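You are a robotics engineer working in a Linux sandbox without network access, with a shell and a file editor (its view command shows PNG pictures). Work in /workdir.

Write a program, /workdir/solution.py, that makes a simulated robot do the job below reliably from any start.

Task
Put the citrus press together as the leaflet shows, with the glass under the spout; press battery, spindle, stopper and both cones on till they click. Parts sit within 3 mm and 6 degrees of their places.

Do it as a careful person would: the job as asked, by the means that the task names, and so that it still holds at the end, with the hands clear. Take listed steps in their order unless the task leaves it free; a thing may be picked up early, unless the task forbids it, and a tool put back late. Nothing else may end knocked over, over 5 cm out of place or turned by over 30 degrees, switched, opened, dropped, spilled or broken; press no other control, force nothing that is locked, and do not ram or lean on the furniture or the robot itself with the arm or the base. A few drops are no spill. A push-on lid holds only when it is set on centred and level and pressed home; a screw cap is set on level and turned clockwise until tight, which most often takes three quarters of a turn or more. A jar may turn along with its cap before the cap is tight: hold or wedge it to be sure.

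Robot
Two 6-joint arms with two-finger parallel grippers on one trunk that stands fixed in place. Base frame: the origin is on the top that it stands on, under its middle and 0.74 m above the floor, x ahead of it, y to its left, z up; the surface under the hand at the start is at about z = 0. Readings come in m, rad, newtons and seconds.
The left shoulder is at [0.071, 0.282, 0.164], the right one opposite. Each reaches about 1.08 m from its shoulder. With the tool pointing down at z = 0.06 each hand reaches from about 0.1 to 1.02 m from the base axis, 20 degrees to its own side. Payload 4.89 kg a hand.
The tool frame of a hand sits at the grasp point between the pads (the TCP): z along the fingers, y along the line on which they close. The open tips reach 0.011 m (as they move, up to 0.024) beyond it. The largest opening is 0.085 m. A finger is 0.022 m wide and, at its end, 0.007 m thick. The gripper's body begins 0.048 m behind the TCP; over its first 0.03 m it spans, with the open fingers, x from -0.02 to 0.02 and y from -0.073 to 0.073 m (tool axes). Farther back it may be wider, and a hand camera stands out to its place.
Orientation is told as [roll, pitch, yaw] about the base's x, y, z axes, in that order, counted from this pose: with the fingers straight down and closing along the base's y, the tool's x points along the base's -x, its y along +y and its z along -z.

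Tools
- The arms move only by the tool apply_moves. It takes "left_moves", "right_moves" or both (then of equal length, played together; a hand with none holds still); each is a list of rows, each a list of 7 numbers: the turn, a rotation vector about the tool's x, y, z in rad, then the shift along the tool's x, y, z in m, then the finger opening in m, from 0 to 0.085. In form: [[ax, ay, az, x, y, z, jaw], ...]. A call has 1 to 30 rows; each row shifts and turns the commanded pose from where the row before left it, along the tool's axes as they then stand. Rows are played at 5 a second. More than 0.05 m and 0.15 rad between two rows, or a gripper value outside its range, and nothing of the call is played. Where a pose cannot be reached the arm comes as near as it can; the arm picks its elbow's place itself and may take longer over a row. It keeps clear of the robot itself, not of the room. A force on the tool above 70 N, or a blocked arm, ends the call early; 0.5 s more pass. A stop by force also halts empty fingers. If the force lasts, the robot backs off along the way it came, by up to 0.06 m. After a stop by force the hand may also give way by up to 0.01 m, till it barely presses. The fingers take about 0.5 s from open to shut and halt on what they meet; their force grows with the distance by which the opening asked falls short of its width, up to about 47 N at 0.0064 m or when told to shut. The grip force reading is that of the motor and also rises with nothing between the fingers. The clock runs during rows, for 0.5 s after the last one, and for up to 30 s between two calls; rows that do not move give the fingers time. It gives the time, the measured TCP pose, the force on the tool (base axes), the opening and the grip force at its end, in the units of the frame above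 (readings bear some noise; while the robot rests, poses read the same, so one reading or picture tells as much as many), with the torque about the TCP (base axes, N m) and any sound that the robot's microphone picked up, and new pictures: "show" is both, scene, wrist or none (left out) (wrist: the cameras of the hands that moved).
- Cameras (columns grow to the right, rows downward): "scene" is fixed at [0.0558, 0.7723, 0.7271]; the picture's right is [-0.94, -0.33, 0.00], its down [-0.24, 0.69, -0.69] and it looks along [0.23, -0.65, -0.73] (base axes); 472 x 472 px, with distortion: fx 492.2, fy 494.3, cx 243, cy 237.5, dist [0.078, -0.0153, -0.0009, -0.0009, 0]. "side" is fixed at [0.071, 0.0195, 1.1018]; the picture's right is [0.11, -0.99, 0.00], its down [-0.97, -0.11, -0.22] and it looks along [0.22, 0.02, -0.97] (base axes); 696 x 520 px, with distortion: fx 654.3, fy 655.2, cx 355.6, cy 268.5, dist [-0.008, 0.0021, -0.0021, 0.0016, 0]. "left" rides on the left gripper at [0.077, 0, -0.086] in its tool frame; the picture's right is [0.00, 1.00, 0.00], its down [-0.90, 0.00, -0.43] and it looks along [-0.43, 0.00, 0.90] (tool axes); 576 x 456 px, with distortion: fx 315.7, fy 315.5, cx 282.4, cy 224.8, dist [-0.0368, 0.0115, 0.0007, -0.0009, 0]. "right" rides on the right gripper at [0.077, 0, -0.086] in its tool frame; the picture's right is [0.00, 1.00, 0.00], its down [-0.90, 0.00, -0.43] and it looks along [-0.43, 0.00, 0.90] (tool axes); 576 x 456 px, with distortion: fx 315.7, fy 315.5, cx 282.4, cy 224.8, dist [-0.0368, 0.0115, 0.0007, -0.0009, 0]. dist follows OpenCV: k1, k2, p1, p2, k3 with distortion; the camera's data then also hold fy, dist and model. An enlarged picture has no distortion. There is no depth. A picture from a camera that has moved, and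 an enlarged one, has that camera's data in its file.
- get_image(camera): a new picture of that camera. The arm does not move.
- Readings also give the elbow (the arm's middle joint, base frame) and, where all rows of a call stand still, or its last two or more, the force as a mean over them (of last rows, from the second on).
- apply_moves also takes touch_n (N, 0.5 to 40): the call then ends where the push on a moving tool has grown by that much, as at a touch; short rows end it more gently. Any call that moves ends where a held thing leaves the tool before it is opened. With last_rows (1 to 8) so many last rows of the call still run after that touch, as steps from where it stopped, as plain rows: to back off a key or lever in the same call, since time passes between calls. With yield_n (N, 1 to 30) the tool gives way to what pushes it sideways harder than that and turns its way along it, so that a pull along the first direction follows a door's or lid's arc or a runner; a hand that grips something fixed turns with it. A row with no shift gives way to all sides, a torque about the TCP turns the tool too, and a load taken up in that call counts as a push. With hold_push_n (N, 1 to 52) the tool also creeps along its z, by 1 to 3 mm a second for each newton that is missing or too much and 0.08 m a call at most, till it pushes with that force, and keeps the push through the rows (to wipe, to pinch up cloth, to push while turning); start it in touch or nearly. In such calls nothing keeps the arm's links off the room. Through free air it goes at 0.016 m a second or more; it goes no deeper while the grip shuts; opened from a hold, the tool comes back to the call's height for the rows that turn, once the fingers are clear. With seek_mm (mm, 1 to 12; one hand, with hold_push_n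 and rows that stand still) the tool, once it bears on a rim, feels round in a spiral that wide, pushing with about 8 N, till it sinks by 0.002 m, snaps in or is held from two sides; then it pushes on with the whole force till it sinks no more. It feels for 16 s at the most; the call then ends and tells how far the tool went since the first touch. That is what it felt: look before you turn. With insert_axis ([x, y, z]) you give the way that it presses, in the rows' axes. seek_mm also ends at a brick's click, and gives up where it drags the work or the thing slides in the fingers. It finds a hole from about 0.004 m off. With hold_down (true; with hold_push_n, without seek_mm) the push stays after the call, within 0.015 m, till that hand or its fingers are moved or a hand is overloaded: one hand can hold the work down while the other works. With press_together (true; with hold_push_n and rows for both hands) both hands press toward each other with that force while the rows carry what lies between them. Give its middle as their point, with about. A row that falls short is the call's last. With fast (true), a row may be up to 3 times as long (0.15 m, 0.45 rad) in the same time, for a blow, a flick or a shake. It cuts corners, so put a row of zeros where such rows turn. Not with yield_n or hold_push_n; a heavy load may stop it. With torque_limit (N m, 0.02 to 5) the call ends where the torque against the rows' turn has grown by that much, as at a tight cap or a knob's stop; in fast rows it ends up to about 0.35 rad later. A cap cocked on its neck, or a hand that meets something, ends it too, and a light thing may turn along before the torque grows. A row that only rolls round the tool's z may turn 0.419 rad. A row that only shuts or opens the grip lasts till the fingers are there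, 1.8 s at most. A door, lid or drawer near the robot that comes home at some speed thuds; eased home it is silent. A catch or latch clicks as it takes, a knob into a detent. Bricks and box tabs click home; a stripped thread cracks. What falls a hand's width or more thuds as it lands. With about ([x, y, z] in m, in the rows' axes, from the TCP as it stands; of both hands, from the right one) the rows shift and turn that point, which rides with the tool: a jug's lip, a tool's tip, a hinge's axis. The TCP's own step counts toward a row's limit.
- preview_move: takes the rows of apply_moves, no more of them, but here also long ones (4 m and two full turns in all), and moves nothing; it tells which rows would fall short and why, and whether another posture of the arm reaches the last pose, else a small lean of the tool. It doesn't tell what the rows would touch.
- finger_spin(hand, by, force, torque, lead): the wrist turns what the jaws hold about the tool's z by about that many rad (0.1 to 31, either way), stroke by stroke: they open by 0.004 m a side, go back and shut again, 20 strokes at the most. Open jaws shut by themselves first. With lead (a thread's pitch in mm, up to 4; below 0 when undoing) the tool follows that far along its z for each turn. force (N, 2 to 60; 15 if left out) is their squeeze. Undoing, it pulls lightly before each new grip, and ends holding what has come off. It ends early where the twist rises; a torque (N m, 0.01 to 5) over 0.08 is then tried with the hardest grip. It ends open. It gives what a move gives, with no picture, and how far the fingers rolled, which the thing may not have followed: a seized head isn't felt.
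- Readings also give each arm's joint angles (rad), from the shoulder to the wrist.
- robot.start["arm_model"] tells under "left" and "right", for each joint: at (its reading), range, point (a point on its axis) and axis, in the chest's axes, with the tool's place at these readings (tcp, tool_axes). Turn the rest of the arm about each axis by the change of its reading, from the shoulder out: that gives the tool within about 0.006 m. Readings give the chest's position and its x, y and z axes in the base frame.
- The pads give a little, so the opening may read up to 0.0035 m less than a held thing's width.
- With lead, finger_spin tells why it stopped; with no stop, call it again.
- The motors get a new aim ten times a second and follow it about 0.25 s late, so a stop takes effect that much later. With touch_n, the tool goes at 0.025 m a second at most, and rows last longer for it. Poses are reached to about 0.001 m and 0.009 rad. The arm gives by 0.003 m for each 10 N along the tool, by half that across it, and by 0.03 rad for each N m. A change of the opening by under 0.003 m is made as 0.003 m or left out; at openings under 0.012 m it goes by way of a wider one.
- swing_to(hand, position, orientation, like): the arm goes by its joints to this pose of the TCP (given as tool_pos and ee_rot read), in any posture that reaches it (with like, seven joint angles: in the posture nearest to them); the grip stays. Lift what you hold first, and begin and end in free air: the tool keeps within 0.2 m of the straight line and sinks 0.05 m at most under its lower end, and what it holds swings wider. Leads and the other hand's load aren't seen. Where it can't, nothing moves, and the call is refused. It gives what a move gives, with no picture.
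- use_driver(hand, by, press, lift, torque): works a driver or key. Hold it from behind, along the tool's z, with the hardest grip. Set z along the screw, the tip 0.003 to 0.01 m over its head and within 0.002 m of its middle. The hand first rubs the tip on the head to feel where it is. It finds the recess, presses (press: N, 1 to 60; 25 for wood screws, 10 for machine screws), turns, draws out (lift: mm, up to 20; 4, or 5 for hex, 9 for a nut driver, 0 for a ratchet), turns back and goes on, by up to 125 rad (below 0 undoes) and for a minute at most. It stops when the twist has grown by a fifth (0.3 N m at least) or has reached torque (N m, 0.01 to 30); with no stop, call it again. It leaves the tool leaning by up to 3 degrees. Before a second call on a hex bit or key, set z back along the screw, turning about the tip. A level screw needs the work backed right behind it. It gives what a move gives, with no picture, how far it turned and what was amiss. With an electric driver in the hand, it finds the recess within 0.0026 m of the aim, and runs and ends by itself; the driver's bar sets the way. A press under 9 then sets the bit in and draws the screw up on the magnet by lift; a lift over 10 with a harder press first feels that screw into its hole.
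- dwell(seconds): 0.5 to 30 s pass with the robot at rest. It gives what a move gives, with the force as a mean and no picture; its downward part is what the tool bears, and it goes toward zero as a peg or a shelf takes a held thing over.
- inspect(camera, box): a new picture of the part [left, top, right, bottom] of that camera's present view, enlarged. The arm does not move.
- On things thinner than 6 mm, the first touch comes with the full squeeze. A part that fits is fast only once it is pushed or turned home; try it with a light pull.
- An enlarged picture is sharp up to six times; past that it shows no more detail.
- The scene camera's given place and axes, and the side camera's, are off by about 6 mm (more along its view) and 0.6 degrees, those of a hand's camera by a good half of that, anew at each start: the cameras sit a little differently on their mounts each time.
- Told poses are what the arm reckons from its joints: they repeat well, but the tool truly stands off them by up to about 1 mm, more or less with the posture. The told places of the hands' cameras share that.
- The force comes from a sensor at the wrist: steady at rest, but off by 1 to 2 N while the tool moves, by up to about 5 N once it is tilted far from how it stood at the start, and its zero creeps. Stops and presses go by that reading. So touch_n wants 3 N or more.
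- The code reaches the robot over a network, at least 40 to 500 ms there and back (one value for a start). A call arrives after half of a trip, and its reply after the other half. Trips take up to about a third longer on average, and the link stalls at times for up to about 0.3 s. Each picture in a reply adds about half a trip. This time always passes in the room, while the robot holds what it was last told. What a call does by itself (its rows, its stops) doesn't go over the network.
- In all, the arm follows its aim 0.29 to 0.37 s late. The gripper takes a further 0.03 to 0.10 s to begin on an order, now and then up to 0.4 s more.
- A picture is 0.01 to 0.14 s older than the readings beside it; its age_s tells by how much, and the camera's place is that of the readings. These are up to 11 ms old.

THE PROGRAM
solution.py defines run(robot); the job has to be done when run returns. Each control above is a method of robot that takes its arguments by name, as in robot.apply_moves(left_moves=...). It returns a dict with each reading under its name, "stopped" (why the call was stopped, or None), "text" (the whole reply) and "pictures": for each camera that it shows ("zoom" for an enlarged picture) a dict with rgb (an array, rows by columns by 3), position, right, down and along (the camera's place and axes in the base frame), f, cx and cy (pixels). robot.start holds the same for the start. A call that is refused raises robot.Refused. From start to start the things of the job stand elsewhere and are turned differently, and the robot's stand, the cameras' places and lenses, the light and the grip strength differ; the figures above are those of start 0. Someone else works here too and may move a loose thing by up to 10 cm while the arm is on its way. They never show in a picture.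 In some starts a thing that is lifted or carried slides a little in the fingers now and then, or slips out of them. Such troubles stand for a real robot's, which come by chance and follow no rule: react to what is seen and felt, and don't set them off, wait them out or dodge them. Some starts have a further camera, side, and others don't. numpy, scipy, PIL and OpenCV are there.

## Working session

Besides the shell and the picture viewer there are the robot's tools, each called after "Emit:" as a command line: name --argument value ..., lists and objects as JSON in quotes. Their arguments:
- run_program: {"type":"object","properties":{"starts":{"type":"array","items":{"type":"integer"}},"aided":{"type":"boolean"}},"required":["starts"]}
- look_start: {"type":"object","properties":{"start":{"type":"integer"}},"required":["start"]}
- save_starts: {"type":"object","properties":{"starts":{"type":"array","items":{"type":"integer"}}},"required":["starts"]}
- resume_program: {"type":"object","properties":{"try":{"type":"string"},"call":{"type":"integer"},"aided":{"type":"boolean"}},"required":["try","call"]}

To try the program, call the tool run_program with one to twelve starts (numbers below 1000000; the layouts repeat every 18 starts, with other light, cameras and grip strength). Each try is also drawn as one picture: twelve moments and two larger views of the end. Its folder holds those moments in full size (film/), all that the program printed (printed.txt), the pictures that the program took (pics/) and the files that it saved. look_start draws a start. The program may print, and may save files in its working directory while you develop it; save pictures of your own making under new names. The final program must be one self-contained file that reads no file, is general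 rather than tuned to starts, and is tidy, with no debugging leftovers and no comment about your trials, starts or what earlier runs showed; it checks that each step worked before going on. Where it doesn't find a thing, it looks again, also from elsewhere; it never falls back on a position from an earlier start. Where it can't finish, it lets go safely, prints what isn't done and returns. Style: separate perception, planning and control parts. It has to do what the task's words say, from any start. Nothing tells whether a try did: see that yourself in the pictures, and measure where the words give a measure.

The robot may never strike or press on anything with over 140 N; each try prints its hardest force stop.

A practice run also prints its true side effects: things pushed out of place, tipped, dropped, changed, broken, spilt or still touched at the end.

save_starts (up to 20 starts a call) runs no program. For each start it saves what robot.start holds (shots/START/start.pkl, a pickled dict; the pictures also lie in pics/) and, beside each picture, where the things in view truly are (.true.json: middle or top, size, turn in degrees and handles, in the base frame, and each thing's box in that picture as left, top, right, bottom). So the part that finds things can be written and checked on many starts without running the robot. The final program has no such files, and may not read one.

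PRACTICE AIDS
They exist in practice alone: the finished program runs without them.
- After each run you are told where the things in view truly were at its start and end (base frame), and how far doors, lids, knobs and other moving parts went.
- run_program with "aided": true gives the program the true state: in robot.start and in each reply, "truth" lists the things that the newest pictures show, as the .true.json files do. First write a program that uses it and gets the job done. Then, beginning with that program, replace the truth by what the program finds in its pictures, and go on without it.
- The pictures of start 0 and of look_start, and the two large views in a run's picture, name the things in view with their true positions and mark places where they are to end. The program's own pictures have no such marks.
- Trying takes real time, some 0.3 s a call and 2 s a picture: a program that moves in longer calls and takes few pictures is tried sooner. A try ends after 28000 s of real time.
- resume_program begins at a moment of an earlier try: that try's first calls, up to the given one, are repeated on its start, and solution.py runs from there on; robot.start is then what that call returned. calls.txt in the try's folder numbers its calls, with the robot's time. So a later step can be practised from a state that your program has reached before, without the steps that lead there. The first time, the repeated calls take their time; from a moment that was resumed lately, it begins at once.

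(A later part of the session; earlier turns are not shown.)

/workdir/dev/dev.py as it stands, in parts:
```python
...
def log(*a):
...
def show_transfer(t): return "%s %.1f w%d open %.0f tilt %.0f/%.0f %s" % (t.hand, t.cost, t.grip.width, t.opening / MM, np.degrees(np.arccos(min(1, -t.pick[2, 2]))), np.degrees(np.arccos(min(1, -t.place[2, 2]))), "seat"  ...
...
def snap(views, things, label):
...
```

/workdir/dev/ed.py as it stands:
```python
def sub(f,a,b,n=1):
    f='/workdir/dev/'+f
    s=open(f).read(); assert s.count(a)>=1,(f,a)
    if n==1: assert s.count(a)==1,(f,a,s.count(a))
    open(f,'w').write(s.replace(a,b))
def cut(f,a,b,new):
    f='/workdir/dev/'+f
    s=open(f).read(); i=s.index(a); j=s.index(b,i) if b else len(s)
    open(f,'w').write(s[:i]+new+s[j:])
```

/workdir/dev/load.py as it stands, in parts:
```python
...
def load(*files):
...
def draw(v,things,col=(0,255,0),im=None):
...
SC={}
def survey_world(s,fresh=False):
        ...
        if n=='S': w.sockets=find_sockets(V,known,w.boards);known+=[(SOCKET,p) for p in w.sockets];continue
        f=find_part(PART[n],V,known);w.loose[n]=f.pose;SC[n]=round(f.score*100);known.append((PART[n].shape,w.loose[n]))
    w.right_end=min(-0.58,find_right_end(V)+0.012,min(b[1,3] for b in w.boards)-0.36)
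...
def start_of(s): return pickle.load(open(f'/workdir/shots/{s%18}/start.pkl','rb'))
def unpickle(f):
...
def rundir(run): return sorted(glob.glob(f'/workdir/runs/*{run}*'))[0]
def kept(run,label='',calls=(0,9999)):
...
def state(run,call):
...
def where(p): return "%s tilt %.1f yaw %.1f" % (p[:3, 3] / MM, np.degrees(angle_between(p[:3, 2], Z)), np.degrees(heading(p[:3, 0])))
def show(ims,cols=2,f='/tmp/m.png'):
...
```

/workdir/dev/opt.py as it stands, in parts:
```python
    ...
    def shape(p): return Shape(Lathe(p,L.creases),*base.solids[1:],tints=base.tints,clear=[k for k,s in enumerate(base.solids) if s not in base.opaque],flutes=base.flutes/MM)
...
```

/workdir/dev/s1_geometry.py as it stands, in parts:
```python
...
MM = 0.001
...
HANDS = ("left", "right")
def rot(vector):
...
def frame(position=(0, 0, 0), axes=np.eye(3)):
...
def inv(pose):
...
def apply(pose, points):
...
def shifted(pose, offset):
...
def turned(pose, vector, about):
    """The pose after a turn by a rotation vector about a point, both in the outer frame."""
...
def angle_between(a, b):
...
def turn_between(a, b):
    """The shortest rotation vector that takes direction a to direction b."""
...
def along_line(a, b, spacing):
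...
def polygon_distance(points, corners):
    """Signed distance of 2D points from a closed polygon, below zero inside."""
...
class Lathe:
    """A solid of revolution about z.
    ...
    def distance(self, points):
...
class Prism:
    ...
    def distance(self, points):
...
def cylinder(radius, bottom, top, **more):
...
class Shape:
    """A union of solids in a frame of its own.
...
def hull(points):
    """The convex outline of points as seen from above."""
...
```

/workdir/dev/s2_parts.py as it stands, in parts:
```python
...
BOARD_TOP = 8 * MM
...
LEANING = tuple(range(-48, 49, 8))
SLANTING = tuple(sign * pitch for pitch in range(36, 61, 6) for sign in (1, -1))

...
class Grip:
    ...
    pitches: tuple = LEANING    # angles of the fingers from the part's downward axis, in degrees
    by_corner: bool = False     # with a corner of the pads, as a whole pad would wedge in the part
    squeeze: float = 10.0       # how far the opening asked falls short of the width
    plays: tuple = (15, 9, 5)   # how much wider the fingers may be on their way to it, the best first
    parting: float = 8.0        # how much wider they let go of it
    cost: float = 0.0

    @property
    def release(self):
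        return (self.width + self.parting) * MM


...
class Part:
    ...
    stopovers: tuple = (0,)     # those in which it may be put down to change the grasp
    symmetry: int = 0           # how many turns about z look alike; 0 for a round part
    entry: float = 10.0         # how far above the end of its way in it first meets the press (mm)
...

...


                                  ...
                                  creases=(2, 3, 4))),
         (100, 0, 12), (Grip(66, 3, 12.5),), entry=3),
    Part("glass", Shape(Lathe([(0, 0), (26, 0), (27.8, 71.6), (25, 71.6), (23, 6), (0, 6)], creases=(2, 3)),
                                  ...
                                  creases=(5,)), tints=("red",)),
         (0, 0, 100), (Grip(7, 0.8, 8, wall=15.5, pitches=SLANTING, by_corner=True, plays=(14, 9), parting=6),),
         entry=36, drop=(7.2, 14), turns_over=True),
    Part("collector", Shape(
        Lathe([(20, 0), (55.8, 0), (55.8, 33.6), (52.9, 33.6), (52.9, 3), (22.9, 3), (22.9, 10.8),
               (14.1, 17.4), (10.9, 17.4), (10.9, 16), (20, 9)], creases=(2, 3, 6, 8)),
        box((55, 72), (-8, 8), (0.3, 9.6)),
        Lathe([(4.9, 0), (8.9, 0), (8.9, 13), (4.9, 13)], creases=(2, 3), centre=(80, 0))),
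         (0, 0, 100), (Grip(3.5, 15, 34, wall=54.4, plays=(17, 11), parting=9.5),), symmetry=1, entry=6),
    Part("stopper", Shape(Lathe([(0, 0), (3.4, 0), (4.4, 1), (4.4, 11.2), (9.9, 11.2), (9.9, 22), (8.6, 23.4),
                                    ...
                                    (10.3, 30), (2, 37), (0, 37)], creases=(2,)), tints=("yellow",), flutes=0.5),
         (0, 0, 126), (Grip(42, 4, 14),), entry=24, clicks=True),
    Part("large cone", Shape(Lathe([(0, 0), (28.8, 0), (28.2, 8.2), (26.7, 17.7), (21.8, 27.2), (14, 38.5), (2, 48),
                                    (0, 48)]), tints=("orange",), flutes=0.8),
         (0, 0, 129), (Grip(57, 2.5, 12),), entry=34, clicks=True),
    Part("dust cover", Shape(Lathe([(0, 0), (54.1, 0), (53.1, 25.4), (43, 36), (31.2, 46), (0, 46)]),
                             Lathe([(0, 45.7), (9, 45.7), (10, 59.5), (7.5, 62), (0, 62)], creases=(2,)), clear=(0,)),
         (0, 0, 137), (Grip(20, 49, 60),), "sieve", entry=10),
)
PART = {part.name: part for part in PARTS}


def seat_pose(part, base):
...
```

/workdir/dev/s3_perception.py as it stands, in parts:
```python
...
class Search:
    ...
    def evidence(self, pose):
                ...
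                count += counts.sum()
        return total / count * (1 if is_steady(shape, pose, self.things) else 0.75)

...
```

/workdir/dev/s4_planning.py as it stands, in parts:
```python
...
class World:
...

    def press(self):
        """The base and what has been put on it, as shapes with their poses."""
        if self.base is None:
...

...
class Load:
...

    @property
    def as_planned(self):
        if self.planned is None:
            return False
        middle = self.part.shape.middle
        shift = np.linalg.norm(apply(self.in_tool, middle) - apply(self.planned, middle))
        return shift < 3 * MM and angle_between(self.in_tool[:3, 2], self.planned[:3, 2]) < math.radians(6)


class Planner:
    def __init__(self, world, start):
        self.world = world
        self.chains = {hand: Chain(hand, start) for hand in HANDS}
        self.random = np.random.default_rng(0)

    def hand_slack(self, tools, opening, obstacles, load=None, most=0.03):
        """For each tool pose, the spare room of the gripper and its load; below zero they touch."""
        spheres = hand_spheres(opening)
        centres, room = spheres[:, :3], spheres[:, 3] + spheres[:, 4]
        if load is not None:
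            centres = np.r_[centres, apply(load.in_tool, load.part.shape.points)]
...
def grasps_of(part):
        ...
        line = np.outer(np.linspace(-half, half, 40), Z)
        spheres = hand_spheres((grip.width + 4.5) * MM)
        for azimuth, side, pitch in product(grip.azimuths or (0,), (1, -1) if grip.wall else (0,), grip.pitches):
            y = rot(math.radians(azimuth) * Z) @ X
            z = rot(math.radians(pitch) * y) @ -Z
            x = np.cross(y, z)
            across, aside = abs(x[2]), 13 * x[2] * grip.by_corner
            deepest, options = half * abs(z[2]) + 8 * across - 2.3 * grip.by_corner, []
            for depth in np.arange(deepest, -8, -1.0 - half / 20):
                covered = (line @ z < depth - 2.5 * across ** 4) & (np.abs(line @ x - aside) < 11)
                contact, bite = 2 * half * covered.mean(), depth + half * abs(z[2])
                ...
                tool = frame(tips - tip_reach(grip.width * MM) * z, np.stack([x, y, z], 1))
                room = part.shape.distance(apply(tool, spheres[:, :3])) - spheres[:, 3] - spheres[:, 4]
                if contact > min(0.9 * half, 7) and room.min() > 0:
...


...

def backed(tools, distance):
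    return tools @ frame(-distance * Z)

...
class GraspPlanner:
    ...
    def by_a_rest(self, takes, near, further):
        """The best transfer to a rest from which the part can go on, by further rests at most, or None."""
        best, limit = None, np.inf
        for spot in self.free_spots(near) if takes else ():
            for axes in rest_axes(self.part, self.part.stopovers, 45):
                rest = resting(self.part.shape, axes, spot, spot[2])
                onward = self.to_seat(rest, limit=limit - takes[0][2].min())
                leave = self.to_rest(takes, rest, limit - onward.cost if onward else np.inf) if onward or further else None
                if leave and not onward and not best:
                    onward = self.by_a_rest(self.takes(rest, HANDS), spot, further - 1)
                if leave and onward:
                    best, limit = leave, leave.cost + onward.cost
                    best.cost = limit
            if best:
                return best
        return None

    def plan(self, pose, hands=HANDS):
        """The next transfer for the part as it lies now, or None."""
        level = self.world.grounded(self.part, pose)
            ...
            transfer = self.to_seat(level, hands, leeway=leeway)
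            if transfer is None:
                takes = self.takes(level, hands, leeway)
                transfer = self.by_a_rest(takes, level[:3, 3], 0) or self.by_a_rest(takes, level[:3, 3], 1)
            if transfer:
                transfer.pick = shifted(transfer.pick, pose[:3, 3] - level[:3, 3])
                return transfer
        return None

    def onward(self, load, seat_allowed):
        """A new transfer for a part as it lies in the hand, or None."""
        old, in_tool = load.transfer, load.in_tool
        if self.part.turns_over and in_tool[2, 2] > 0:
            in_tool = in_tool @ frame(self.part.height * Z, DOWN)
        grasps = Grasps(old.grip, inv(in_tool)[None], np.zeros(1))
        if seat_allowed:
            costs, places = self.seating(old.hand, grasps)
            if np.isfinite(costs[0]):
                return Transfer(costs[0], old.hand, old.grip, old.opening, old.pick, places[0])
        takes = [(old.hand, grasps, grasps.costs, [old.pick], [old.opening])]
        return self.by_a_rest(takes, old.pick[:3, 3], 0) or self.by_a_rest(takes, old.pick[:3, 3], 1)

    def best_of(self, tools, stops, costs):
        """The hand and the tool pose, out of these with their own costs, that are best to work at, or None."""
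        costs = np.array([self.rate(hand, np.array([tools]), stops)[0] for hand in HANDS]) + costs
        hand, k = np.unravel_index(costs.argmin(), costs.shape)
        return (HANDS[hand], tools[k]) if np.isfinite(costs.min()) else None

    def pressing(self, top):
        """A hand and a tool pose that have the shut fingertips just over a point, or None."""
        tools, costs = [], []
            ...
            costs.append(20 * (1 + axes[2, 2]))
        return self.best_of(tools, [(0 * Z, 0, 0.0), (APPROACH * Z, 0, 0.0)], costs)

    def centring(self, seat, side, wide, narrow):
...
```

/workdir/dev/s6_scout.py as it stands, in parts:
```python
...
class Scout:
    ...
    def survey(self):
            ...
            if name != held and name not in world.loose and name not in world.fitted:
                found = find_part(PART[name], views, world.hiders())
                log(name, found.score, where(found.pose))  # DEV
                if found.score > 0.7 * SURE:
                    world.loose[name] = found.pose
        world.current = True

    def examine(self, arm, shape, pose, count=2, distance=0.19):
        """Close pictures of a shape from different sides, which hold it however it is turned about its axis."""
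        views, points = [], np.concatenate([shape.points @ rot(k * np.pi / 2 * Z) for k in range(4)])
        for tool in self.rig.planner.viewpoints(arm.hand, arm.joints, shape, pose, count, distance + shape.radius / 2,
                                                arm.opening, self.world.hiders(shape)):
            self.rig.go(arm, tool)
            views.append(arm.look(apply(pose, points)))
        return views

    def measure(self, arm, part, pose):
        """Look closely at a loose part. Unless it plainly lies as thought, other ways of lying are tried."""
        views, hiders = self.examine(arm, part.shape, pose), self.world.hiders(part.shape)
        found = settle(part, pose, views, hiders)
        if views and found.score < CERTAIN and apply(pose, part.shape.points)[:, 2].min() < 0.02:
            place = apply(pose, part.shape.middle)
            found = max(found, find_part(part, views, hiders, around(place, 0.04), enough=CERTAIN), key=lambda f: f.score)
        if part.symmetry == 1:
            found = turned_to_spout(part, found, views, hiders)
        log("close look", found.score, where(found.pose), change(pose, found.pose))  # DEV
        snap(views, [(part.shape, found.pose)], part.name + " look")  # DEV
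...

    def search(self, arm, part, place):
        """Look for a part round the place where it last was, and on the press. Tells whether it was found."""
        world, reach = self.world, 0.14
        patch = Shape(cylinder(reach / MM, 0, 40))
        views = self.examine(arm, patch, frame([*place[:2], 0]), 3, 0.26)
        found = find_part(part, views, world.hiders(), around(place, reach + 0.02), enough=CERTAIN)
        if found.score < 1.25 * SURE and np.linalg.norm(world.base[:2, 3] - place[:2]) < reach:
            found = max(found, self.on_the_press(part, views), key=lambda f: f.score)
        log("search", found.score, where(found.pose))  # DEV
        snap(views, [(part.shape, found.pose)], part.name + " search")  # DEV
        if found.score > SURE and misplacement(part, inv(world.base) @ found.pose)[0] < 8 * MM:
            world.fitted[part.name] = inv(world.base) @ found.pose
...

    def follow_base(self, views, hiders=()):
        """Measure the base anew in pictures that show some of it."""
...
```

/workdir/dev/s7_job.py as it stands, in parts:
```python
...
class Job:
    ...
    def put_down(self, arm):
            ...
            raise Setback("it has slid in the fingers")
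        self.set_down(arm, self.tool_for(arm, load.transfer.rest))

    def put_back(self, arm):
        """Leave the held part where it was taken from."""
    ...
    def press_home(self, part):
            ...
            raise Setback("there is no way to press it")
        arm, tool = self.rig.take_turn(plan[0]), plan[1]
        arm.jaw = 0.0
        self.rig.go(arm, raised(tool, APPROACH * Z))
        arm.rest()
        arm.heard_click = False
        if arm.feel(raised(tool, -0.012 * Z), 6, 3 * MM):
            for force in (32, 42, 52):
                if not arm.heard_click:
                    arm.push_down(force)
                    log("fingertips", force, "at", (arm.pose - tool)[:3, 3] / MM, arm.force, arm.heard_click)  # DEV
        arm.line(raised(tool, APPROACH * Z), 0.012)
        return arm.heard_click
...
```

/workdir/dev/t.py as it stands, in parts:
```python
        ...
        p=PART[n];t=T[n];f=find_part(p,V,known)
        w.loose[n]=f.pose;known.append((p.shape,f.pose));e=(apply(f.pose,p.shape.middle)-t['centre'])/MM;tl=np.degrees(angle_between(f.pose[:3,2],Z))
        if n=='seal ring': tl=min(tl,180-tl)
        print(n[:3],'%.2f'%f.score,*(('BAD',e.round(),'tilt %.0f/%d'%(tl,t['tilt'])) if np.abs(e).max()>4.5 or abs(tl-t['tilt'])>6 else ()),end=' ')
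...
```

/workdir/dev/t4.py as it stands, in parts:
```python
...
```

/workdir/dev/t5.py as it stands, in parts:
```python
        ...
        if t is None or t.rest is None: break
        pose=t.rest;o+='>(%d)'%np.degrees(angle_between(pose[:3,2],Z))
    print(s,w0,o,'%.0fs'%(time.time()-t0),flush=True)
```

View /tmp/m.png

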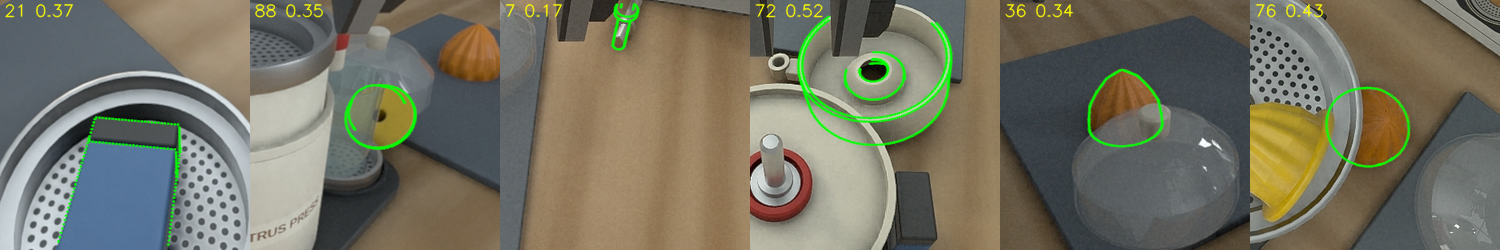

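```bash
cd /workdir/dev; cat > /tmp/e4.py <<'E'
from ed import *
f='s3_perception.py'
sub(f,'''        return total / count * (1 if is_steady(shape, pose, self.things) else 0.75)''','''        return total / count * (1.2 if is_steady(shape, pose, self.things) else 0.9)''')
f='s6_scout.py'
sub(f,'''                found = find_part(PART[name], views, world.hiders())
                log(name, found.score, where(found.pose))  # DEV
                if found.score > 0.7 * SURE:
                    world.loose[name] = found.pose
        world.current = True
''','''                found = find_part(PART[name], views, world.hiders())
                if self.surveys > 1 or found.score < 1.25 * SURE:
                    found = self.find_fallen(PART[name], views, TABLE, found.pose)
                log(name, found.score, where(found.pose))  # DEV
                if found.score > 0.7 * SURE:
                    world.note(PART[name], found.pose)
        world.current = True

    def new_search(self, part, views, guess=None):
        search = Search(part, views, [*self.world.hiders(part.shape), (PEDESTALS, frame())], self.world.boards)
        if guess is not None:
            search.consider(guess, 1.1)
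        return search

    def find_fallen(self, part, views, area, guess=None):
        """The best guess at a part that may lie any way up in an area: on the table, in its seat or on things."""
        search = self.new_search(part, views, guess)
        search.on_table(area)
        if search.best.score < CERTAIN:
            if part is self.world.next_part:
                for share in (0, 0.5, 1):
                    search.refine(shifted(seat_pose(part, self.world.base), share * part.entry * MM * Z))
            search.on_top([place for place in self.world.floors(part) if area[2] < place[1] < area[3]])
        return search.best
''')
cut(f,'''        views, hiders = self.examine(arm, part.shape, pose), self.world.hiders(part.shape)
        found = settle''','''        if part.symmetry == 1:
            found = turned_to_spout(part, found, views, hiders)
        log("close''','''        usual = min(abs(math.degrees(angle_between(pose[:3, 2], Z)) - tilt) for tilt in part.rests) < 4
        views, hiders = self.examine(arm, part.shape, pose, 2 if usual else 3), self.world.hiders(part.shape)
        found = settle(part, pose, views, hiders)
        if views and (found.score < CERTAIN or not usual):
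            search = self.new_search(part, views, found.pose)
            search.on_top([np.array([*apply(pose, part.shape.middle)[:2], apply(pose, part.shape.points)[:, 2].min()])])
            log("settled", found.score, where(found.pose))  # DEV
            found = search.best
''')
cut(f,'''    def search(self, arm, part, place):''','''    def follow_base(''','''    def search(self, arm, part, place):
        """Look for a part round the place where it last was. Tells whether it was found."""
        views = self.examine(arm, Shape(cylinder(140, 0, 40)), frame([*place[:2], 0]), 3, 0.26)
        found = self.find_fallen(part, views, around(place, 0.2))
        log("search", found.score, where(found.pose))  # DEV
        snap(views, [(part.shape, found.pose)], part.name + " search")  # DEV
        if found.score > 1.2 * SURE:
            self.world.note(part, found.pose)
        return found.score > 1.2 * SURE

''')
f='s4_planning.py'
sub(f,'''    def press(self):
        """The base and''','''    @property
    def next_part(self):
        return next((part for part in PARTS if part.name not in self.fitted), None)

    def note(self, part, pose):
        """Take down where a part was found, which may be about in its seat."""
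        if part is self.next_part and misplacement(part, inv(self.base) @ pose)[0] < 8 * MM:
            self.fitted[part.name] = inv(self.base) @ pose
        else:
            self.loose[part.name] = pose

    def floors(self, part):
        """The middles of the raised or walled floors that a part may fall onto."""
        top = max([100] + [PART[name].seat[2] + 3 for name in ("collector", "sieve") if name in self.fitted])
        on_base = [(0, 0, top), (0, 0, top + 12), (100, 0, 21 if "glass" in self.fitted else 14)]
        bowls = [name for name in ("collector", "sieve") if name in self.loose and name != part.name]
        return [*apply(self.base, np.array(on_base) * MM), *(apply(self.loose[name], 6 * MM * Z) for name in bowls)]

    def press(self):
        """The base and''')
sub(f,'''def backed(tools, distance):''','''def landing(part, pose):
    """How a part ends up that is let go at a pose on the table: from a slant it topples onto its foot."""
    if not part.topples or pose[2, 2] > 0.99:
        return pose
    points = apply(pose, part.shape.points)
    return turned(pose, turn_between(pose[:3, 2], Z), points[points[:, 2].argmin()])


def backed(tools, distance):''')
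cut(f,'''        best, limit = None, np.inf
        for spot in self.free_spots(near) if takes else ():''','''    def plan(self, pose, hands=HANDS):''','''        best, limit = None, np.inf
        spots = self.free_spots(near) if takes else []
        for tilts, spot in product([self.part.stopovers, *([tilt] for tilt in self.part.topples)], spots):
            for axes in rest_axes(self.part, tilts, 45):
                rest = resting(self.part.shape, axes, spot, spot[2])
                onward = self.to_seat(landing(self.part, rest), limit=limit - takes[0][2].min())
                leave = (onward or further) and self.to_rest(takes, rest, limit - onward.cost if onward else np.inf)
                if leave and not onward and not best:
                    onward = self.by_a_rest(self.takes(landing(self.part, rest), HANDS), spot, further - 1)
                if leave and onward:
                    best, limit = leave, leave.cost + onward.cost
                    best.cost = limit
            if best:
                return best
        return None

''')
sub(f,'''    def pressing(self, top):
        """A hand and a tool pose that have the shut fingertips just over a point, or None."""''','''    def pressing(self, top, shift=0 * Z):
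        """A hand and a tool pose that have the shut fingertips just over a point, with room for a shift, or None."""''')
sub(f,'''        return self.best_of(tools, [(0 * Z, 0, 0.0), (APPROACH * Z, 0, 0.0)], costs)
''','''        return self.best_of(tools, [(0 * Z, 0, 0.0), (shift, 0, 0.0), (APPROACH * Z, 0, 0.0)], costs)

    def dragging(self, pose):
        """A hand, a tool pose over a hemmed-in part and the shift that draws it into the open, or None."""
        points, middle = apply(pose, self.part.shape.points), apply(pose, self.part.shape.middle)
        floor = points[:, 2].min()
        line = along_line(np.array([*middle[:2], floor]), middle + self.part.shape.radius * Z, MM)
        top = line[np.flatnonzero(self.part.shape.distance(apply(inv(pose), line)) < 4 * MM).max(initial=0)]
        walls = [hull(apply(at, shape.points)) for shape, at in self.obstacles
                 if shape is not BOARD or floor < BOARD_TOP / 2]

        def merit(shift):
            room = [min(polygon_distance((points + share * shift)[:, :2], wall).min() for wall in walls)
                    for share in (0.3, 1)]
            return np.minimum(room, 0.03).sum() - 0.1 * abs(middle[0] + shift[0] - 0.34)

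        shifts = sorted((rot(angle * Z) @ X * 0.04 for angle in np.radians(range(0, 360, 20))), key=merit)
        for shift in shifts[:-5:-1] if floor < 0.03 else ():
            plan = self.pressing(top, shift)
            if plan:
                return *plan, shift
        return None
''')
f='s7_job.py'
sub(f,'''        if transfer is None:
            raise Setback("there is no way to take it")
        log("plan", show_transfer(transfer))  # DEV
        return transfer
''','''        if transfer is None:
            self.drag(part)
            raise Setback("there is no way to take it as it lay")
        log("plan", show_transfer(transfer))  # DEV
        return transfer

    def touch_from_above(self, hand, tool, force):
        """Bring the shut fingertips down to a tool pose and on till they touch. Returns the arm, and whether they do."""
        arm = self.rig.take_turn(hand)
        arm.jaw = 0.0
        self.rig.go(arm, raised(tool, APPROACH * Z))
        arm.rest()
        arm.heard_click = False
        return arm, bool(arm.feel(raised(tool, -0.014 * Z), force, 3 * MM))

    def drag(self, part):
        """Draw a hemmed-in part into the open, with the fingertips lightly on it."""
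        plan = self.grasp_planner(part).dragging(self.world.loose[part.name])
        log("drag", plan and (plan[0], where(plan[1]), plan[2] / MM))  # DEV
        if plan is None:
            self.world.current = False
            return
        hand, tool, shift = plan
        arm, _ = self.touch_from_above(hand, tool, 4)
        arm.line(shifted(arm.aim, -1.2 * MM * Z))
        arm.feel(shifted(arm.aim, shift), 12, 4 * MM)
        arm.line(shifted(arm.aim, APPROACH * Z), 0.012)
        self.last_seen = arm, self.world.loose.pop(part.name)[:3, 3] + shift / 2
''')
sub(f,'''        arm, tool = self.rig.take_turn(plan[0]), plan[1]
        arm.jaw = 0.0
        self.rig.go(arm, raised(tool, APPROACH * Z))
        arm.rest()
        arm.heard_click = False
        if arm.feel(raised(tool, -0.012 * Z), 6, 3 * MM):
            for force in (32, 42, 52):
                if not arm.heard_click:
                    arm.push_down(force)
                    log("fingertips", force, "at", (arm.pose - tool)[:3, 3] / MM, arm.force, arm.heard_click)  # DEV
''','''        hand, tool = plan
        arm, touches = self.touch_from_above(hand, tool, 6)
        for force in (32, 42, 52):
            if touches and not arm.heard_click:
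                arm.push_down(force)
                log("fingertips", force, "at", (arm.pose - tool)[:3, 3] / MM, arm.force, arm.heard_click)  # DEV
''')
sub(f,'''        self.set_down(arm, self.tool_for(arm, load.transfer.rest))
''','''        self.set_down(arm, self.tool_for(arm, load.transfer.rest))
        self.world.loose[load.part.name] = landing(load.part, self.world.loose[load.part.name])
''')
f='s2_parts.py'
sub(f,'''SLANTING = ''','''OVERTURNED = tuple(pitch for pitch in ANY_PITCH if abs(pitch) > 50)
SLANTING = ''')
sub(f,'''    symmetry: int = 0 ''','''    topples: tuple = ()         # slants from which it falls back onto its foot when let go
    symmetry: int = 0 ''')
sub(f,'''    cost: float = 0.0

    @property
    def release''','''    cost: float = 0.0
    shell: Shape = None         # the part's true walls, where its shape leaves out a hollow that a finger enters

    @property
    def release''')
sub(f,'''         (100, 0, 12), (Grip(66, 3, 12.5),), entry=3),''','''         (100, 0, 12), (Grip(66, 3, 12.5), Grip(66, 3, 12.5, pitches=OVERTURNED, cost=4)),
         topples=(50, 62, 72), entry=3),''')
sub(f,'''         (0, 0, 100), (Grip(3.5, 15, 34, wall=54.4, plays=(17, 11), parting=9.5),), symmetry=1, entry=6),''','''         (0, 0, 100),
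         (Grip(3.5, 15, 34, wall=54.4, plays=(17, 11), parting=9.5),
          Grip(3.5, 15, 34, wall=54.4, azimuths=tuple(range(30, 360, 30)), pitches=(0, 30, -30, 50, -50),
               plays=(17, 11), parting=9.5, cost=4)),
         upsets=(90, 180), symmetry=1, entry=6),''')
sub(f,'''         (0, 0, 126), (Grip(42, 4, 14),), entry=24, clicks=True),''','''         (0, 0, 126),
         (Grip(42, 4, 14), Grip(42, 4, 14, pitches=OVERTURNED, cost=4), Grip(52, -2, 4.5, pitches=OVERTURNED, cost=4)),
         upsets=(116, 128, 138), topples=(25, 45), entry=24, clicks=True),''')
sub(f,'''         (0, 0, 129), (Grip(57, 2.5, 12),), entry=34, clicks=True),''','''         (0, 0, 129), (Grip(57, 2.5, 12), Grip(57, 2.5, 12, pitches=OVERTURNED, cost=4)),
         upsets=(99, 117, 125), topples=(25, 45), entry=34, clicks=True),''')
sub(f,'''         (0, 0, 137), (Grip(20, 49, 60),), "sieve", entry=10),''','''         (0, 0, 137),
         (Grip(20, 49, 60),
          Grip(3, 1, 15, wall=52.8, pitches=OVERTURNED, plays=(17, 11), parting=14, cost=4,
               shell=Shape(Lathe([(51.9, 0), (54.1, 0), (53.1, 25.4), (31.2, 46), (31.2, 43), (51, 24)])))),
         "sieve", upsets=(146, 180), topples=(35, 50), entry=10),''')
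sub('s4_planning.py','''                room = part.shape.distance(apply(tool, spheres[:, :3])) - spheres[:, 3] - spheres[:, 4]''','''                room = (grip.shell or part.shape).distance(apply(tool, spheres[:, :3])) - spheres[:, 3:].sum(1)''')
E
./r /tmp/e4.py; cat > /tmp/a.py <<'E'
from load import *
for p in PARTS:
    t0=time.time();G=grasps_of(p)
    print(p.name,len(G),'%.1fs'%(time.time()-t0),[(g.width,sorted({int(round(np.degrees(np.arccos(np.clip(-x.tools[0,2,2],-1,1))))) for x in G if x.grip is g})) for g in p.grips if g.cost>3])
E
./r /tmp/a.py; (./r t5.py 'drip' 180 18 19 20 21 & ./r t5.py 'dust' 146 18 19 20 21; wait) | sed 's/  */ /g'
```

```text
battery 180 0.5s []
drip dish 38 0.2s [(66, [60, 70, 80, 90, 100, 110, 120, 130, 140, 150, 160, 170, 180])]
glass 72 0.4s []
spindle 68 0.5s []
seal ring 16 0.1s []
collector 36 1.1s [(3.5, [0])]
stopper 36 0.1s []
sieve 10 0.1s []
small cone 35 0.3s [(42, [90, 180]), (52, [60, 70, 80, 90, 100, 110, 120, 130, 140, 150, 160, 170, 180])]
large cone 38 0.1s [(57, [60, 70, 80, 90, 100, 110, 120, 130, 140, 150, 160, 170, 180])]
dust cover 25 0.2s [(3, [150, 160, 170, 180])]
18 [ 165.21 -266.53 12.7 ] tilt 180.0 yaw 4.7 NONE 54s
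18 [ 333.55 -174.49 63.59] tilt 146.0 yaw 4.7 NONE 131s
19 [ 340.29 -236.88 20.7 ] tilt 180.0 yaw -128.0 NONE 127s
20 [ 270.82 -424.81 20.7 ] tilt 180.0 yaw 118.8 NONE 56s
19 [ 417.68 -197.45 63.59] tilt 146.0 yaw 118.8 NONE 115s
21 [ 246.23 -477. 20.7 ] tilt 180.0 yaw 92.0 NONE 66s
20 [ 397.8 -292.62 63.59] tilt 146.0 yaw 18.4 NONE 120s
21 [ 403.2 -326.79 63.59] tilt 146.0 yaw 92.0 NONE 116s
```

```bash
cd /workdir/dev; cat > /tmp/a.py <<'E'
from load import *
p=next(q for q in PARTS if q.name.startswith(sys.argv[1]));s=20
w=survey_world(s);pl=Planner(w,start_of(s))
for q in PARTS[:PARTS.index(p)]: del w.loose[q.name];w.fitted[q.name]=frame(np.array(q.seat)*MM)
home=w.loose.pop(p.name)[:3,3];G=GraspPlanner(pl,p);spot=G.free_spots(home)[0];print(spot)
def pitch(g): return int(round(np.degrees(np.arctan2(g.tools[0,1,2],-g.tools[0,2,2]))))
for tilt in map(float,sys.argv[2:]):
    ok={}
    for axes in rest_axes(p,[tilt],45):
        pose=resting(p.shape,axes,spot,spot[2])
        for h,g,c,t,o in G.takes(pose,HANDS): ok.setdefault((g.grip.width,pitch(g)),[]).append(c.min())
    print(tilt,{k:(len(v),round(min(v),1)) for k,v in sorted(ok.items())})
E
./r /tmp/a.py drip 180 72 62 | sed 's/np.float64//g'
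```

```text
[ 0.27 -0.45  0.01]
180.0 {(66, -170): (2, (6.6)), (66, -160): (2, (6.9)), (66, 160): (1, (7.1)), (66, 170): (1, (6.6))}
72.0 {(66, -110): (6, (5.1)), (66, -100): (7, (4.9)), (66, -90): (9, (4.5)), (66, -80): (10, (4.6)), (66, -70): (9, (4.8)), (66, -60): (10, (4.4)), (66, -48): (7, (0.4)), (66, -40): (7, (0.5)), (66, -32): (7, (1.0)), (66, -24): (3, (2.7)), (66, -16): (2, (2.5)), (66, -8): (1, (3.1)), (66, 32): (2, (1.1)), (66, 40): (6, (1.0)), (66, 48): (6, (0.9)), (66, 60): (11, (4.5)), (66, 70): (8, (4.7)), (66, 80): (10, (4.7)), (66, 90): (8, (4.4)), (66, 100): (7, (4.4)), (66, 110): (6, (4.6)), (66, 120): (3, (5.8))}
62.0 {(66, -100): (7, (5.0)), (66, -90): (7, (4.9)), (66, -80): (8, (4.5)), (66, -70): (9, (4.6)), (66, -60): (9, (4.8)), (66, -48): (9, (0.4)), (66, -40): (7, (0.4)), (66, -32): (7, (0.5)), (66, -24): (6, (0.7)), (66, -16): (4, (2.2)), (66, -8): (3, (2.2)), (66, 0): (1, (5.1)), (66, 16): (1, (6.5)), (66, 24): (5, (1.0)), (66, 32): (5, (0.9)), (66, 40): (5, (0.8)), (66, 48): (10, (0.4)), (66, 60): (8, (4.7)), (66, 70): (9, (4.7)), (66, 80): (9, (4.4)), (66, 90): (7, (4.4)), (66, 100): (6, (4.8)), (66, 110): (3, (5.8))}
```

```bash
cd /workdir/dev; cat > /tmp/e5.py <<'E'
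from ed import *
f='s2_parts.py'
sub(f,'''    by_corner: bool = False     # with a corner of the pads, as a whole pad would wedge in the part
''','''    asides: tuple = (0,)        # how far toward the part's top the pads are set off, to take it with their corners
    short: float = 0.0          # how far the fingers stay short of covering all of that
''')
sub(f,'''pitches=SLANTING, by_corner=True, plays=(14, 9), parting=6),),''','''pitches=SLANTING, asides=(13,), short=2.3,
                            plays=(14, 9), parting=6),),''')
sub(f,'''Grip(66, 3, 12.5, pitches=OVERTURNED, cost=4)''','''Grip(66, 3, 12.5, pitches=OVERTURNED, asides=(0, -5, -9), cost=4)''')
sub(f,'''pitches=(0, 30, -30, 50, -50),
               plays=(17, 11), parting=9.5, cost=4)''','''pitches=(0, 30, -30, 50, -50),
               asides=(0, 8, 14), plays=(17, 11), parting=9.5, cost=4)''')
sub(f,'''Grip(3, 1, 15, wall=52.8, pitches=OVERTURNED, plays=(17, 11), parting=14, cost=4,''','''Grip(3, 0, 12, wall=53, pitches=OVERTURNED, asides=(0, -8, -13), plays=(17, 11), parting=14, cost=4,''')
f='s4_planning.py'
sub(f,'''            across, aside = abs(x[2]), 13 * x[2] * grip.by_corner
            deepest, options = half * abs(z[2]) + 8 * across - 2.3 * grip.by_corner, []
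            for depth in np.arange(deepest, -8, -1.0 - half / 20):
''','''            across, asides = abs(x[2]), {round(aside * x[2], 3) for aside in grip.asides}
            deepest, options = half * abs(z[2]) + 8 * across - grip.short, []
            for aside, depth in product(asides, np.arange(deepest, -8, -1.0 - half / 20)):
''')
sub(f,'''                room = (grip.shell or part.shape).distance(apply(tool, spheres[:, :3])) - spheres[:, 3:].sum(1)
                if contact > min(0.9 * half, 7) and room.min() > 0:
''','''                if contact > min(0.9 * half, 7) and (walls.distance(apply(tool, spheres[:, :3])) > room).all():
''')
sub(f,'''        spheres = hand_spheres((grip.width + 4.5) * MM)
''','''        spheres = hand_spheres((grip.width + 4.5) * MM)
        walls, room = grip.shell or part.shape, spheres[:, 3] + spheres[:, 4]
''')
E
./r /tmp/e5.py; sed -i 's/(len(v),round(min(v),1))/len(v)/' /tmp/a.py; (./r /tmp/a.py drip 180 72; ./r /tmp/a.py dust 146 50;  ./r /tmp/a.py coll 90; ./r /tmp/a.py small 128 45 25 0;./r /tmp/a.py large 117 45 25 0) | sed 's/np.float64//g; s/  */ /g'
```

```text
[ 0.27 -0.45 0.01]
180.0 {(66, -170): 2, (66, -160): 2, (66, -150): 2, (66, -140): 1, (66, 150): 2, (66, 160): 2, (66, 170): 1}
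72.0 {(66, -110): 6, (66, -100): 7, (66, -90): 9, (66, -80): 11, (66, -70): 9, (66, -60): 10, (66, -48): 7, (66, -40): 7, (66, -32): 7, (66, -24): 3, (66, -16): 2, (66, -8): 1, (66, 32): 2, (66, 40): 6, (66, 48): 6, (66, 60): 10, (66, 70): 9, (66, 80): 10, (66, 90): 8, (66, 100): 7, (66, 110): 6, (66, 120): 2}
[ 0.35 -0.33 0.01]
146.0 {(3, -180): 22, (3, -170): 26, (3, -160): 31, (3, -150): 32, (3, -140): 32, (3, -130): 32, (3, -120): 31, (3, 120): 30, (3, 130): 31, (3, 140): 31, (3, 150): 32, (3, 160): 31, (3, 170): 26}
50.0 {(3, 120): 3, (20, -40): 16, (20, -32): 13, (20, -24): 12, (20, -16): 10, (20, -8): 7, (20, 0): 5, (20, 8): 7, (20, 16): 10, (20, 24): 10, (20, 32): 13, (20, 40): 16}
[0.35 0.13 0.01]
90.0 {(3.5, -46): 11, (3.5, -31): 31, (3.5, -16): 13, (3.5, 0): 62, (3.5, 16): 12, (3.5, 31): 28, (3.5, 46): 12}
[ 0.27 -0.33 0.01]
128.0 {(42, -180): 4, (42, -90): 8, (42, 90): 1, (52, -180): 3, (52, -170): 5, (52, -160): 8, (52, -150): 8, (52, -140): 11, (52, -130): 12, (52, -120): 15, (52, -110): 13, (52, -100): 10, (52, -90): 9, (52, -80): 6, (52, -70): 4, (52, 80): 1, (52, 90): 3, (52, 100): 10, (52, 110): 13, (52, 120): 15, (52, 130): 14, (52, 140): 13, (52, 150): 11, (52, 160): 9, (52, 170): 6}
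45.0 {(42, -90): 2, (42, -24): 11, (42, -16): 9, (42, -8): 6, (42, 0): 6, (42, 8): 6, (42, 16): 9, (42, 24): 10, (42, 90): 6, (52, -90): 3, (52, -80): 5, (52, -70): 9, (52, -60): 12, (52, 60): 13, (52, 70): 11, (52, 80): 8, (52, 90): 6, (52, 100): 1}
25.0 {(42, -24): 15, (42, -16): 13, (42, -8): 11, (42, 0): 7, (42, 8): 9, (42, 16): 11, (42, 24): 13, (52, -60): 2, (52, 60): 6, (52, 70): 4}
0.0 {(42, -24): 2, (42, -16): 2, (42, -8): 2, (42, 0): 1, (42, 8): 2, (42, 16): 2, (42, 24): 2}
[ 0.35 -0.45 0.01]
117.0 {(57, -170): 1, (57, -160): 6, (57, -150): 8, (57, -140): 11, (57, -130): 12, (57, -120): 14, (57, -110): 15, (57, -100): 14, (57, -90): 12, (57, -80): 11, (57, -70): 7, (57, -60): 2, (57, 70): 6, (57, 80): 11, (57, 90): 12, (57, 100): 14, (57, 110): 15, (57, 120): 14, (57, 130): 13, (57, 140): 11, (57, 150): 8, (57, 160): 6, (57, 170): 2}
45.0 {(57, -90): 6, (57, -80): 10, (57, -70): 12, (57, -60): 14, (57, -48): 15, (57, -40): 14, (57, -32): 12, (57, -24): 10, (57, -16): 9, (57, -8): 8, (57, 0): 6, (57, 8): 7, (57, 16): 9, (57, 24): 11, (57, 32): 12, (57, 40): 14, (57, 48): 15, (57, 60): 14, (57, 70): 12, (57, 80): 11, (57, 90): 8, (57, 100): 2}
25.0 {(57, -70): 4, (57, -60): 9, (57, -48): 13, (57, -40): 14, (57, -32): 15, (57, -24): 14, (57, -16): 12, (57, -8): 10, (57, 0): 8, (57, 8): 10, (57, 16): 12, (57, 24): 14, (57, 32): 16, (57, 40): 14, (57, 48): 13, (57, 60): 10, (57, 70): 8, (57, 80): 2}
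0.0 {(57, -32): 2, (57, -24): 2, (57, -16): 2, (57, -8): 2, (57, 0): 1, (57, 8): 2, (57, 16): 2, (57, 24): 2, (57, 32): 2}
```

```bash
cd /workdir/dev; cat > /tmp/e6.py <<'E'
from ed import *
f='s2_parts.py'
sub(f,'''Grip(66, 3, 12.5, pitches=OVERTURNED, asides=(0, -5, -9), cost=4)''','''Grip(65, 0, 8, pitches=OVERTURNED, asides=(0, -5, -9), cost=4)''')
sub(f,'topples=(50, 62, 72)','topples=(62, 74)')
sub(f,'topples=(35, 50)','topples=(48, 55)')
sub(f,'''(Grip(42, 4, 14), Grip(42, 4, 14, pitches=OVERTURNED, cost=4), Grip(52, -2, 4.5, pitches=OVERTURNED, cost=4))''','''(Grip(42, 4, 14), Grip(52, -2, 4.5, pitches=OVERTURNED, cost=4))''')
E
./r /tmp/e6.py; ( (./r t5.py 'drip' 180 18 19 20; ./r t5.py small 138 18 19 20 21;./r t5.py small 116 22 23; ./r t5.py seal 90 18 19 20) > /tmp/o1 & (./r t5.py 'dust' 146 18 19 20 21; ./r t5.py coll 90 18 19 20 21; ./r t5.py large 125 18 19 20 21) > /tmp/o2; wait); cat /tmp/o1 /tmp/o2 | sed 's/  */ /g; s/\[.*\]//'
```

```text
18  tilt 180.0 yaw 4.7 r8.8 w65 60/45>(74)r7.5 w65 6/18>(62)r7.5 w65 7/7>(61)r7.5 w65 7/7>(61)r7.5 w65 7/7>(61) 38s
19  tilt 180.0 yaw -128.0 l10.2 w65 40/67>(74)r7.3 w65 6/18>(62)l5.8 w66 28/13>(62)r7.9 w66 36/32>(0)l3.0 w66 0/0 53s
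20  tilt 180.0 yaw 118.8 l11.8 w65 40/67>(74)l7.5 w65 6/18>(62)r5.0 w66 18/13>(62)r4.1 w66 53/7 30s
18  tilt 138.0 yaw 4.7 r7.0 w52 40/54>(45)r6.6 w52 14/34>(25)r2.8 w42 0/24 20s
19  tilt 138.0 yaw -128.0 r6.5 w52 40/54>(45)r5.7 w52 14/34>(25)l2.3 w42 8/15 27s
20  tilt 138.0 yaw -67.4 r7.1 w52 49/45>(45)l1.5 w42 37/7 29s
21  tilt 138.0 yaw 118.8 NONE 87s
22  tilt 116.0 yaw -67.4 r7.2 w52 46/45>(25)r0.9 w42 17/7 14s
23  tilt 116.0 yaw 118.8 r6.7 w52 57/34>(25)r0.9 w42 16/7 14s
18  tilt 90.0 yaw -175.3 NONE 4s
19  tilt 90.0 yaw 52.0 l8.8 w7 36/54 4s
20  tilt 90.0 yaw 112.6 NONE 4s
18  tilt 146.0 yaw 4.7 r8.5 w3 26/71>(48)r1.2 w20 40/7 18s
19  tilt 146.0 yaw 118.8 r8.4 w3 26/71>(48)r1.2 w20 40/7 18s
20  tilt 146.0 yaw 18.4 r8.9 w3 28/71>(48)l1.3 w20 32/15 17s
21  tilt 146.0 yaw 92.0 r8.7 w3 26/71>(48)l1.3 w20 32/15 16s
18  tilt 90.0 yaw -175.3 l9.9 w3 48/49>(0)l0.6 w3 0/0 9s
19  tilt 90.0 yaw 112.6 l7.8 w3 59/29 3s
20  tilt 90.0 yaw -161.6 r8.0 w3 40/50 3s
21  tilt 90.0 yaw -88.0 l7.7 w3 60/29 4s
18  tilt 125.0 yaw 4.7 r9.2 w57 42/66>(45)l1.3 w57 28/15 33s
19  tilt 125.0 yaw 18.4 l7.3 w57 47/55>(25)l0.8 w57 17/7 23s
20  tilt 125.0 yaw 92.0 r6.9 w57 45/54>(24)r1.1 w57 0/24 20s
21  tilt 125.0 yaw -61.0 NONE 126s
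```

```bash
cd /workdir/dev; python3 - <<'E'
s=open('load.py').read()
s=s.replace("f=find_part(PART[n],V,known);w.loose[n]=f.pose;SC[n]=round(f.score*100)","f=find_part(PART[n],V,known);SC[n]=round(f.score*100)\n        if f.score<1.25*SURE or 'ALL' in os.environ: f=Scout(None,w).find_fallen(PART[n],V,TABLE,f.pose);SC[n]='%d>%d'%(SC[n],f.score*100)\n        w.loose[n]=f.pose")
s=s.replace("pose\n        w.loose[n]=f.pose;known","pose\n        w.loose[n]=f.pose;known")
open('load.py','w').write(s)
E
sed -i 's/ok=0//' t5.py; sed -i 's/pose=t.rest;o+=/pose=landing(p,t.rest);o+=/' t5.py
(./r t4.py $(seq 18 2 35) > /tmp/o1 2>&1 & ./r t4.py $(seq 19 2 35) > /tmp/o2 2>&1; wait); cat /tmp/o1 /tmp/o2 | sed 's/\[\[.*\]\] //' | sort -n
```

```text
18 70 74 57 57 73 73 69 63 56 51 51 [] 40
19 70 64 53 60 72 72 72 63 48 40 51 [] 41
20 75 72 58 61 78 72 66 62 64 42 45 [] 43
21 70 74 63 60 80 67 60 60 72 49 53 [] 44
22 72 79 57 58 77 72 68 55 67 40 31>55 [] 79
23 71 74 56 71 67 74 65 63 77 33>54 52 [] 75
24 67 77 40 57 75 67 65 50 67 40 45 [] 43
25 68 72 58 70 75 76 70 60 57 42 43 [] 41
26 65 72 49 64 67 70 67 55 52 48 37 [] 42
27 69 73 55 65 59 73 63 56 63 45 44 [] 43
28 70 70 49 62 71 71 61 49 48 36 34 [] 40
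29 64 61 45 65 66 70 66 63 61 40 44 [] 44
30 68 63 54 57 69 67 68 60 66 36 51 [] 41
31 73 78 42 44 38 61 62 62 57 38 48 [] 47
32 70 71 55 69 79 80 71 64 69 45 66 [] 45
33 69 73 55 54 65 67 62 56 64 45 41 [] 41
34 70 71 57 70 79 76 65 64 64 46 41 [] 43
35 70 73 54 72 75 76 71 63 70 47 57 [] 42
```

```bash
cd /workdir/dev; cat > t7.py <<'E'
from load import *
# the close looks of earlier runs, measured anew
for run in sys.argv[1:]:
    S=unpickle(rundir(run)+'/states.pkl');out=[]
    for k in kept(run,' look'):
        st=[s for s in S if s['call']<k['call']][-1];w=World();w.__dict__.update(st['world']);name,old=k['things'][0];p=PART[name]
        sc=Scout(None,w);sc.examine=lambda *a:k['views'];t0=time.time();f=sc.measure(None,p,w.loose[name])
        d=np.linalg.norm(apply(old,p.shape.middle)-apply(f.pose,p.shape.middle))/MM;a=np.degrees(angle_between(old[:3,2],f.pose[:3,2]))
        if time.time()-t0>1.0 and name!='collector' or d>0.5 or f.score<0.45: out.append('%s %.2f'%(name[:7],f.score)+(' DIFF %.1f %.0f @%d'%(d,a,k['call']) if d>0.5 or a>1 else ''))
    print(run[-2:],' | '.join(out),flush=True)
E
(./r t7.py $(cd ../runs; ls -d 024* 026*) > /tmp/o1 2>&1 & ./r t7.py $(cd ../runs; ls -d 029* 028* 030_start7*) > /tmp/o2 2>&1; wait); cat /tmp/o1 /tmp/o2
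```

```text
54 battery 0.58 | seal ri 0.83 | large c 0.82 DIFF 0.6 0 @474 | dust co 0.82 DIFF 0.9 0 @513
55 battery 0.60 | spindle 0.54 | dust co 0.78 DIFF 0.7 0 @382
56 spindle 0.51 | seal ri 0.81 | seal ri 0.81 | dust co 0.79 DIFF 0.9 0 @419
57 battery 0.53 | stopper 0.65 DIFF 11.3 90 @275 | stopper 0.45 | stopper 0.14 | stopper 0.32 | stopper 0.23 | stopper 0.14 | stopper 0.11
58 battery 0.59 | glass 0.71 | spindle 0.47 | seal ri 0.65 | stopper 0.37 DIFF 5.0 0 @339 | sieve 0.70 | dust co 0.80 DIFF 0.9 0 @482
59 
60 battery 0.49 | drip di 0.87 | seal ri 0.83
61 glass 0.56 | dust co 0.42
62 
63 drip di 0.85 | stopper 0.69
64 drip di 0.78 | spindle 0.45
65 battery 0.49 | glass 0.59 | glass 0.61 | glass 0.62 | glass 0.61 | glass 0.61 | glass 0.61 | glass 0.62 | glass 0.61 | glass 0.63
66 battery 0.46 | battery 0.45 | glass 0.50 | glass 0.53 | glass 0.48 | glass 0.45 | spindle 0.52 | seal ri 0.80 | stopper 0.49 | large c 0.52 | dust co 0.65
67 battery 0.54 | battery 0.56 | seal ri 0.83 | collect 0.35 DIFF 23.3 1 @541 | collect 0.44 DIFF 2.7 0 @547
68 battery 0.48 | battery 0.44 | spindle 0.59 | seal ri 0.89 | seal ri 0.90 | collect 0.84 DIFF 5.8 0 @409 | collect 0.85 DIFF 5.8 0 @452
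69 battery 0.40 | glass 0.52 | glass 0.45 | spindle 0.47 | spindle 0.49 | seal ri 0.82 | seal ri 0.80 | collect 0.77 DIFF 22.5 0 @344 | collect 0.77 DIFF 21.9 0 @376 | stopper 0.26 DIFF 18.9 144 @508 | stopper 0.38 DIFF 17.0 2 @515 | stopper 0.38 DIFF 15.3 2 @521 | dust co 0.37 | dust co 0.42 | dust co 0.37 | dust co 0.41
70 
71 battery 0.56
72 battery 0.49 | battery 0.49 | glass 0.43 | spindle 0.48 | spindle 0.45 | seal ri 0.79 | seal ri 0.82
73 battery 0.64 | drip di 0.87 | drip di 0.90
75 battery 0.44 | spindle 0.50
77 spindle 0.61
78 battery 0.59 | battery 0.53 DIFF 23.9 90 @112 | battery 0.47 DIFF 11.0 0 @165 | drip di 0.77 | drip di 0.79 DIFF 1.3 178 @244 | drip di 0.80 DIFF 1.3 178 @250 | drip di 0.80 DIFF 1.2 179 @256 | drip di 0.80 DIFF 1.3 178 @262 | drip di 0.81 DIFF 1.4 178 @268 | spindle 0.48 | spindle 0.50 | spindle 0.49 | spindle 0.52 | spindle 0.50 | spindle 0.48
Traceback (most recent call last):
  File "/workdir/dev/t7.py", line 7, in <module>
    sc=Scout(None,w);sc.examine=lambda *a:k['views'];t0=time.time();f=sc.measure(None,p,w.loose[name])
                                                                                        ~~~~~~~^^^^^^
KeyError: 'collector'
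```

```bash
cd /workdir/dev; cat > /tmp/a.py <<'E'
from load import *
ims=[]
for run,c in (('024_start57',275),('024_start58',339),('030_start78',165)):
    k=kept(run,' look',(c,c))[0];w,pl,st=state(run,c-1);name,old=k['things'][0];p=PART[name]
    sc=Scout(None,w);sc.examine=lambda *a:k['views'];f=sc.measure(None,p,w.loose[name]);print(where(w.loose[name]),'|',where(old),'|',where(f.pose))
    ims+=[cv2.resize(draw(v,[(p.shape,f.pose)],im=draw(v,[(p.shape,old)],(255,0,255))),(384,304),interpolation=cv2.INTER_AREA) for v in k['views']]
show(ims,4)
E
./r /tmp/a.py; grep -A12 "===== stopper" ../runs/024_start58/log.txt | grep -v @ | cut -c1-120
```

```text
[268.69 156.89   8.57] tilt 0.0 yaw -0.0 | [273.46 158.71   9.34] tilt 0.0 yaw -0.0 | [271.47 155.66  18.68] tilt 90.0 yaw 76.8
[243.13 253.58   7.27] tilt 0.0 yaw 0.0 | [244.14 255.25  13.09] tilt 0.0 yaw -0.0 | [246.21 251.02  11.51] tilt 0.0 yaw 0.0
[ 295.99 -104.35   10.66] tilt 90.0 yaw 177.3 | [ 298.32 -105.44   26.41] tilt 90.0 yaw 179.1 | [ 295.82 -114.62   20.41] tilt 90.0 yaw -93.2
 332   628 ===== stopper
 339   645 close look 0.45 [244.1 255.3  13.1] tilt 0.0 yaw -0.0 d[1.  1.7 5.8] r[-0.  0. -0.]
 339   645 plan left 1.3 w20 open 35 tilt 0/0 seat
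 342   652 pre-grasp 0.97 d[ 0.3  0.2 -0. ] r[-0.  0.  0.]
 349   663 in hand 0.69 56 d[-2.4  2.3  2.6] r[ 1.1 -3.3  0.1]
 349   663 base 0.31 68 d[ 1.1 -0.2  0.3] r[0.  0.  0.7]
 349   663 collector 0.50 150 d[2.1 1.5 1.9] r[-0.   0.  -0.7]
 351   666 SETBACK it has slid in the fingers
 351   666 new plan left 0.4 w20 open 35 tilt 0/3 seat
 354   669 in hand 0.71 56 d[ 0.  -0.1  0. ] r[-0.  0. -0.]
```

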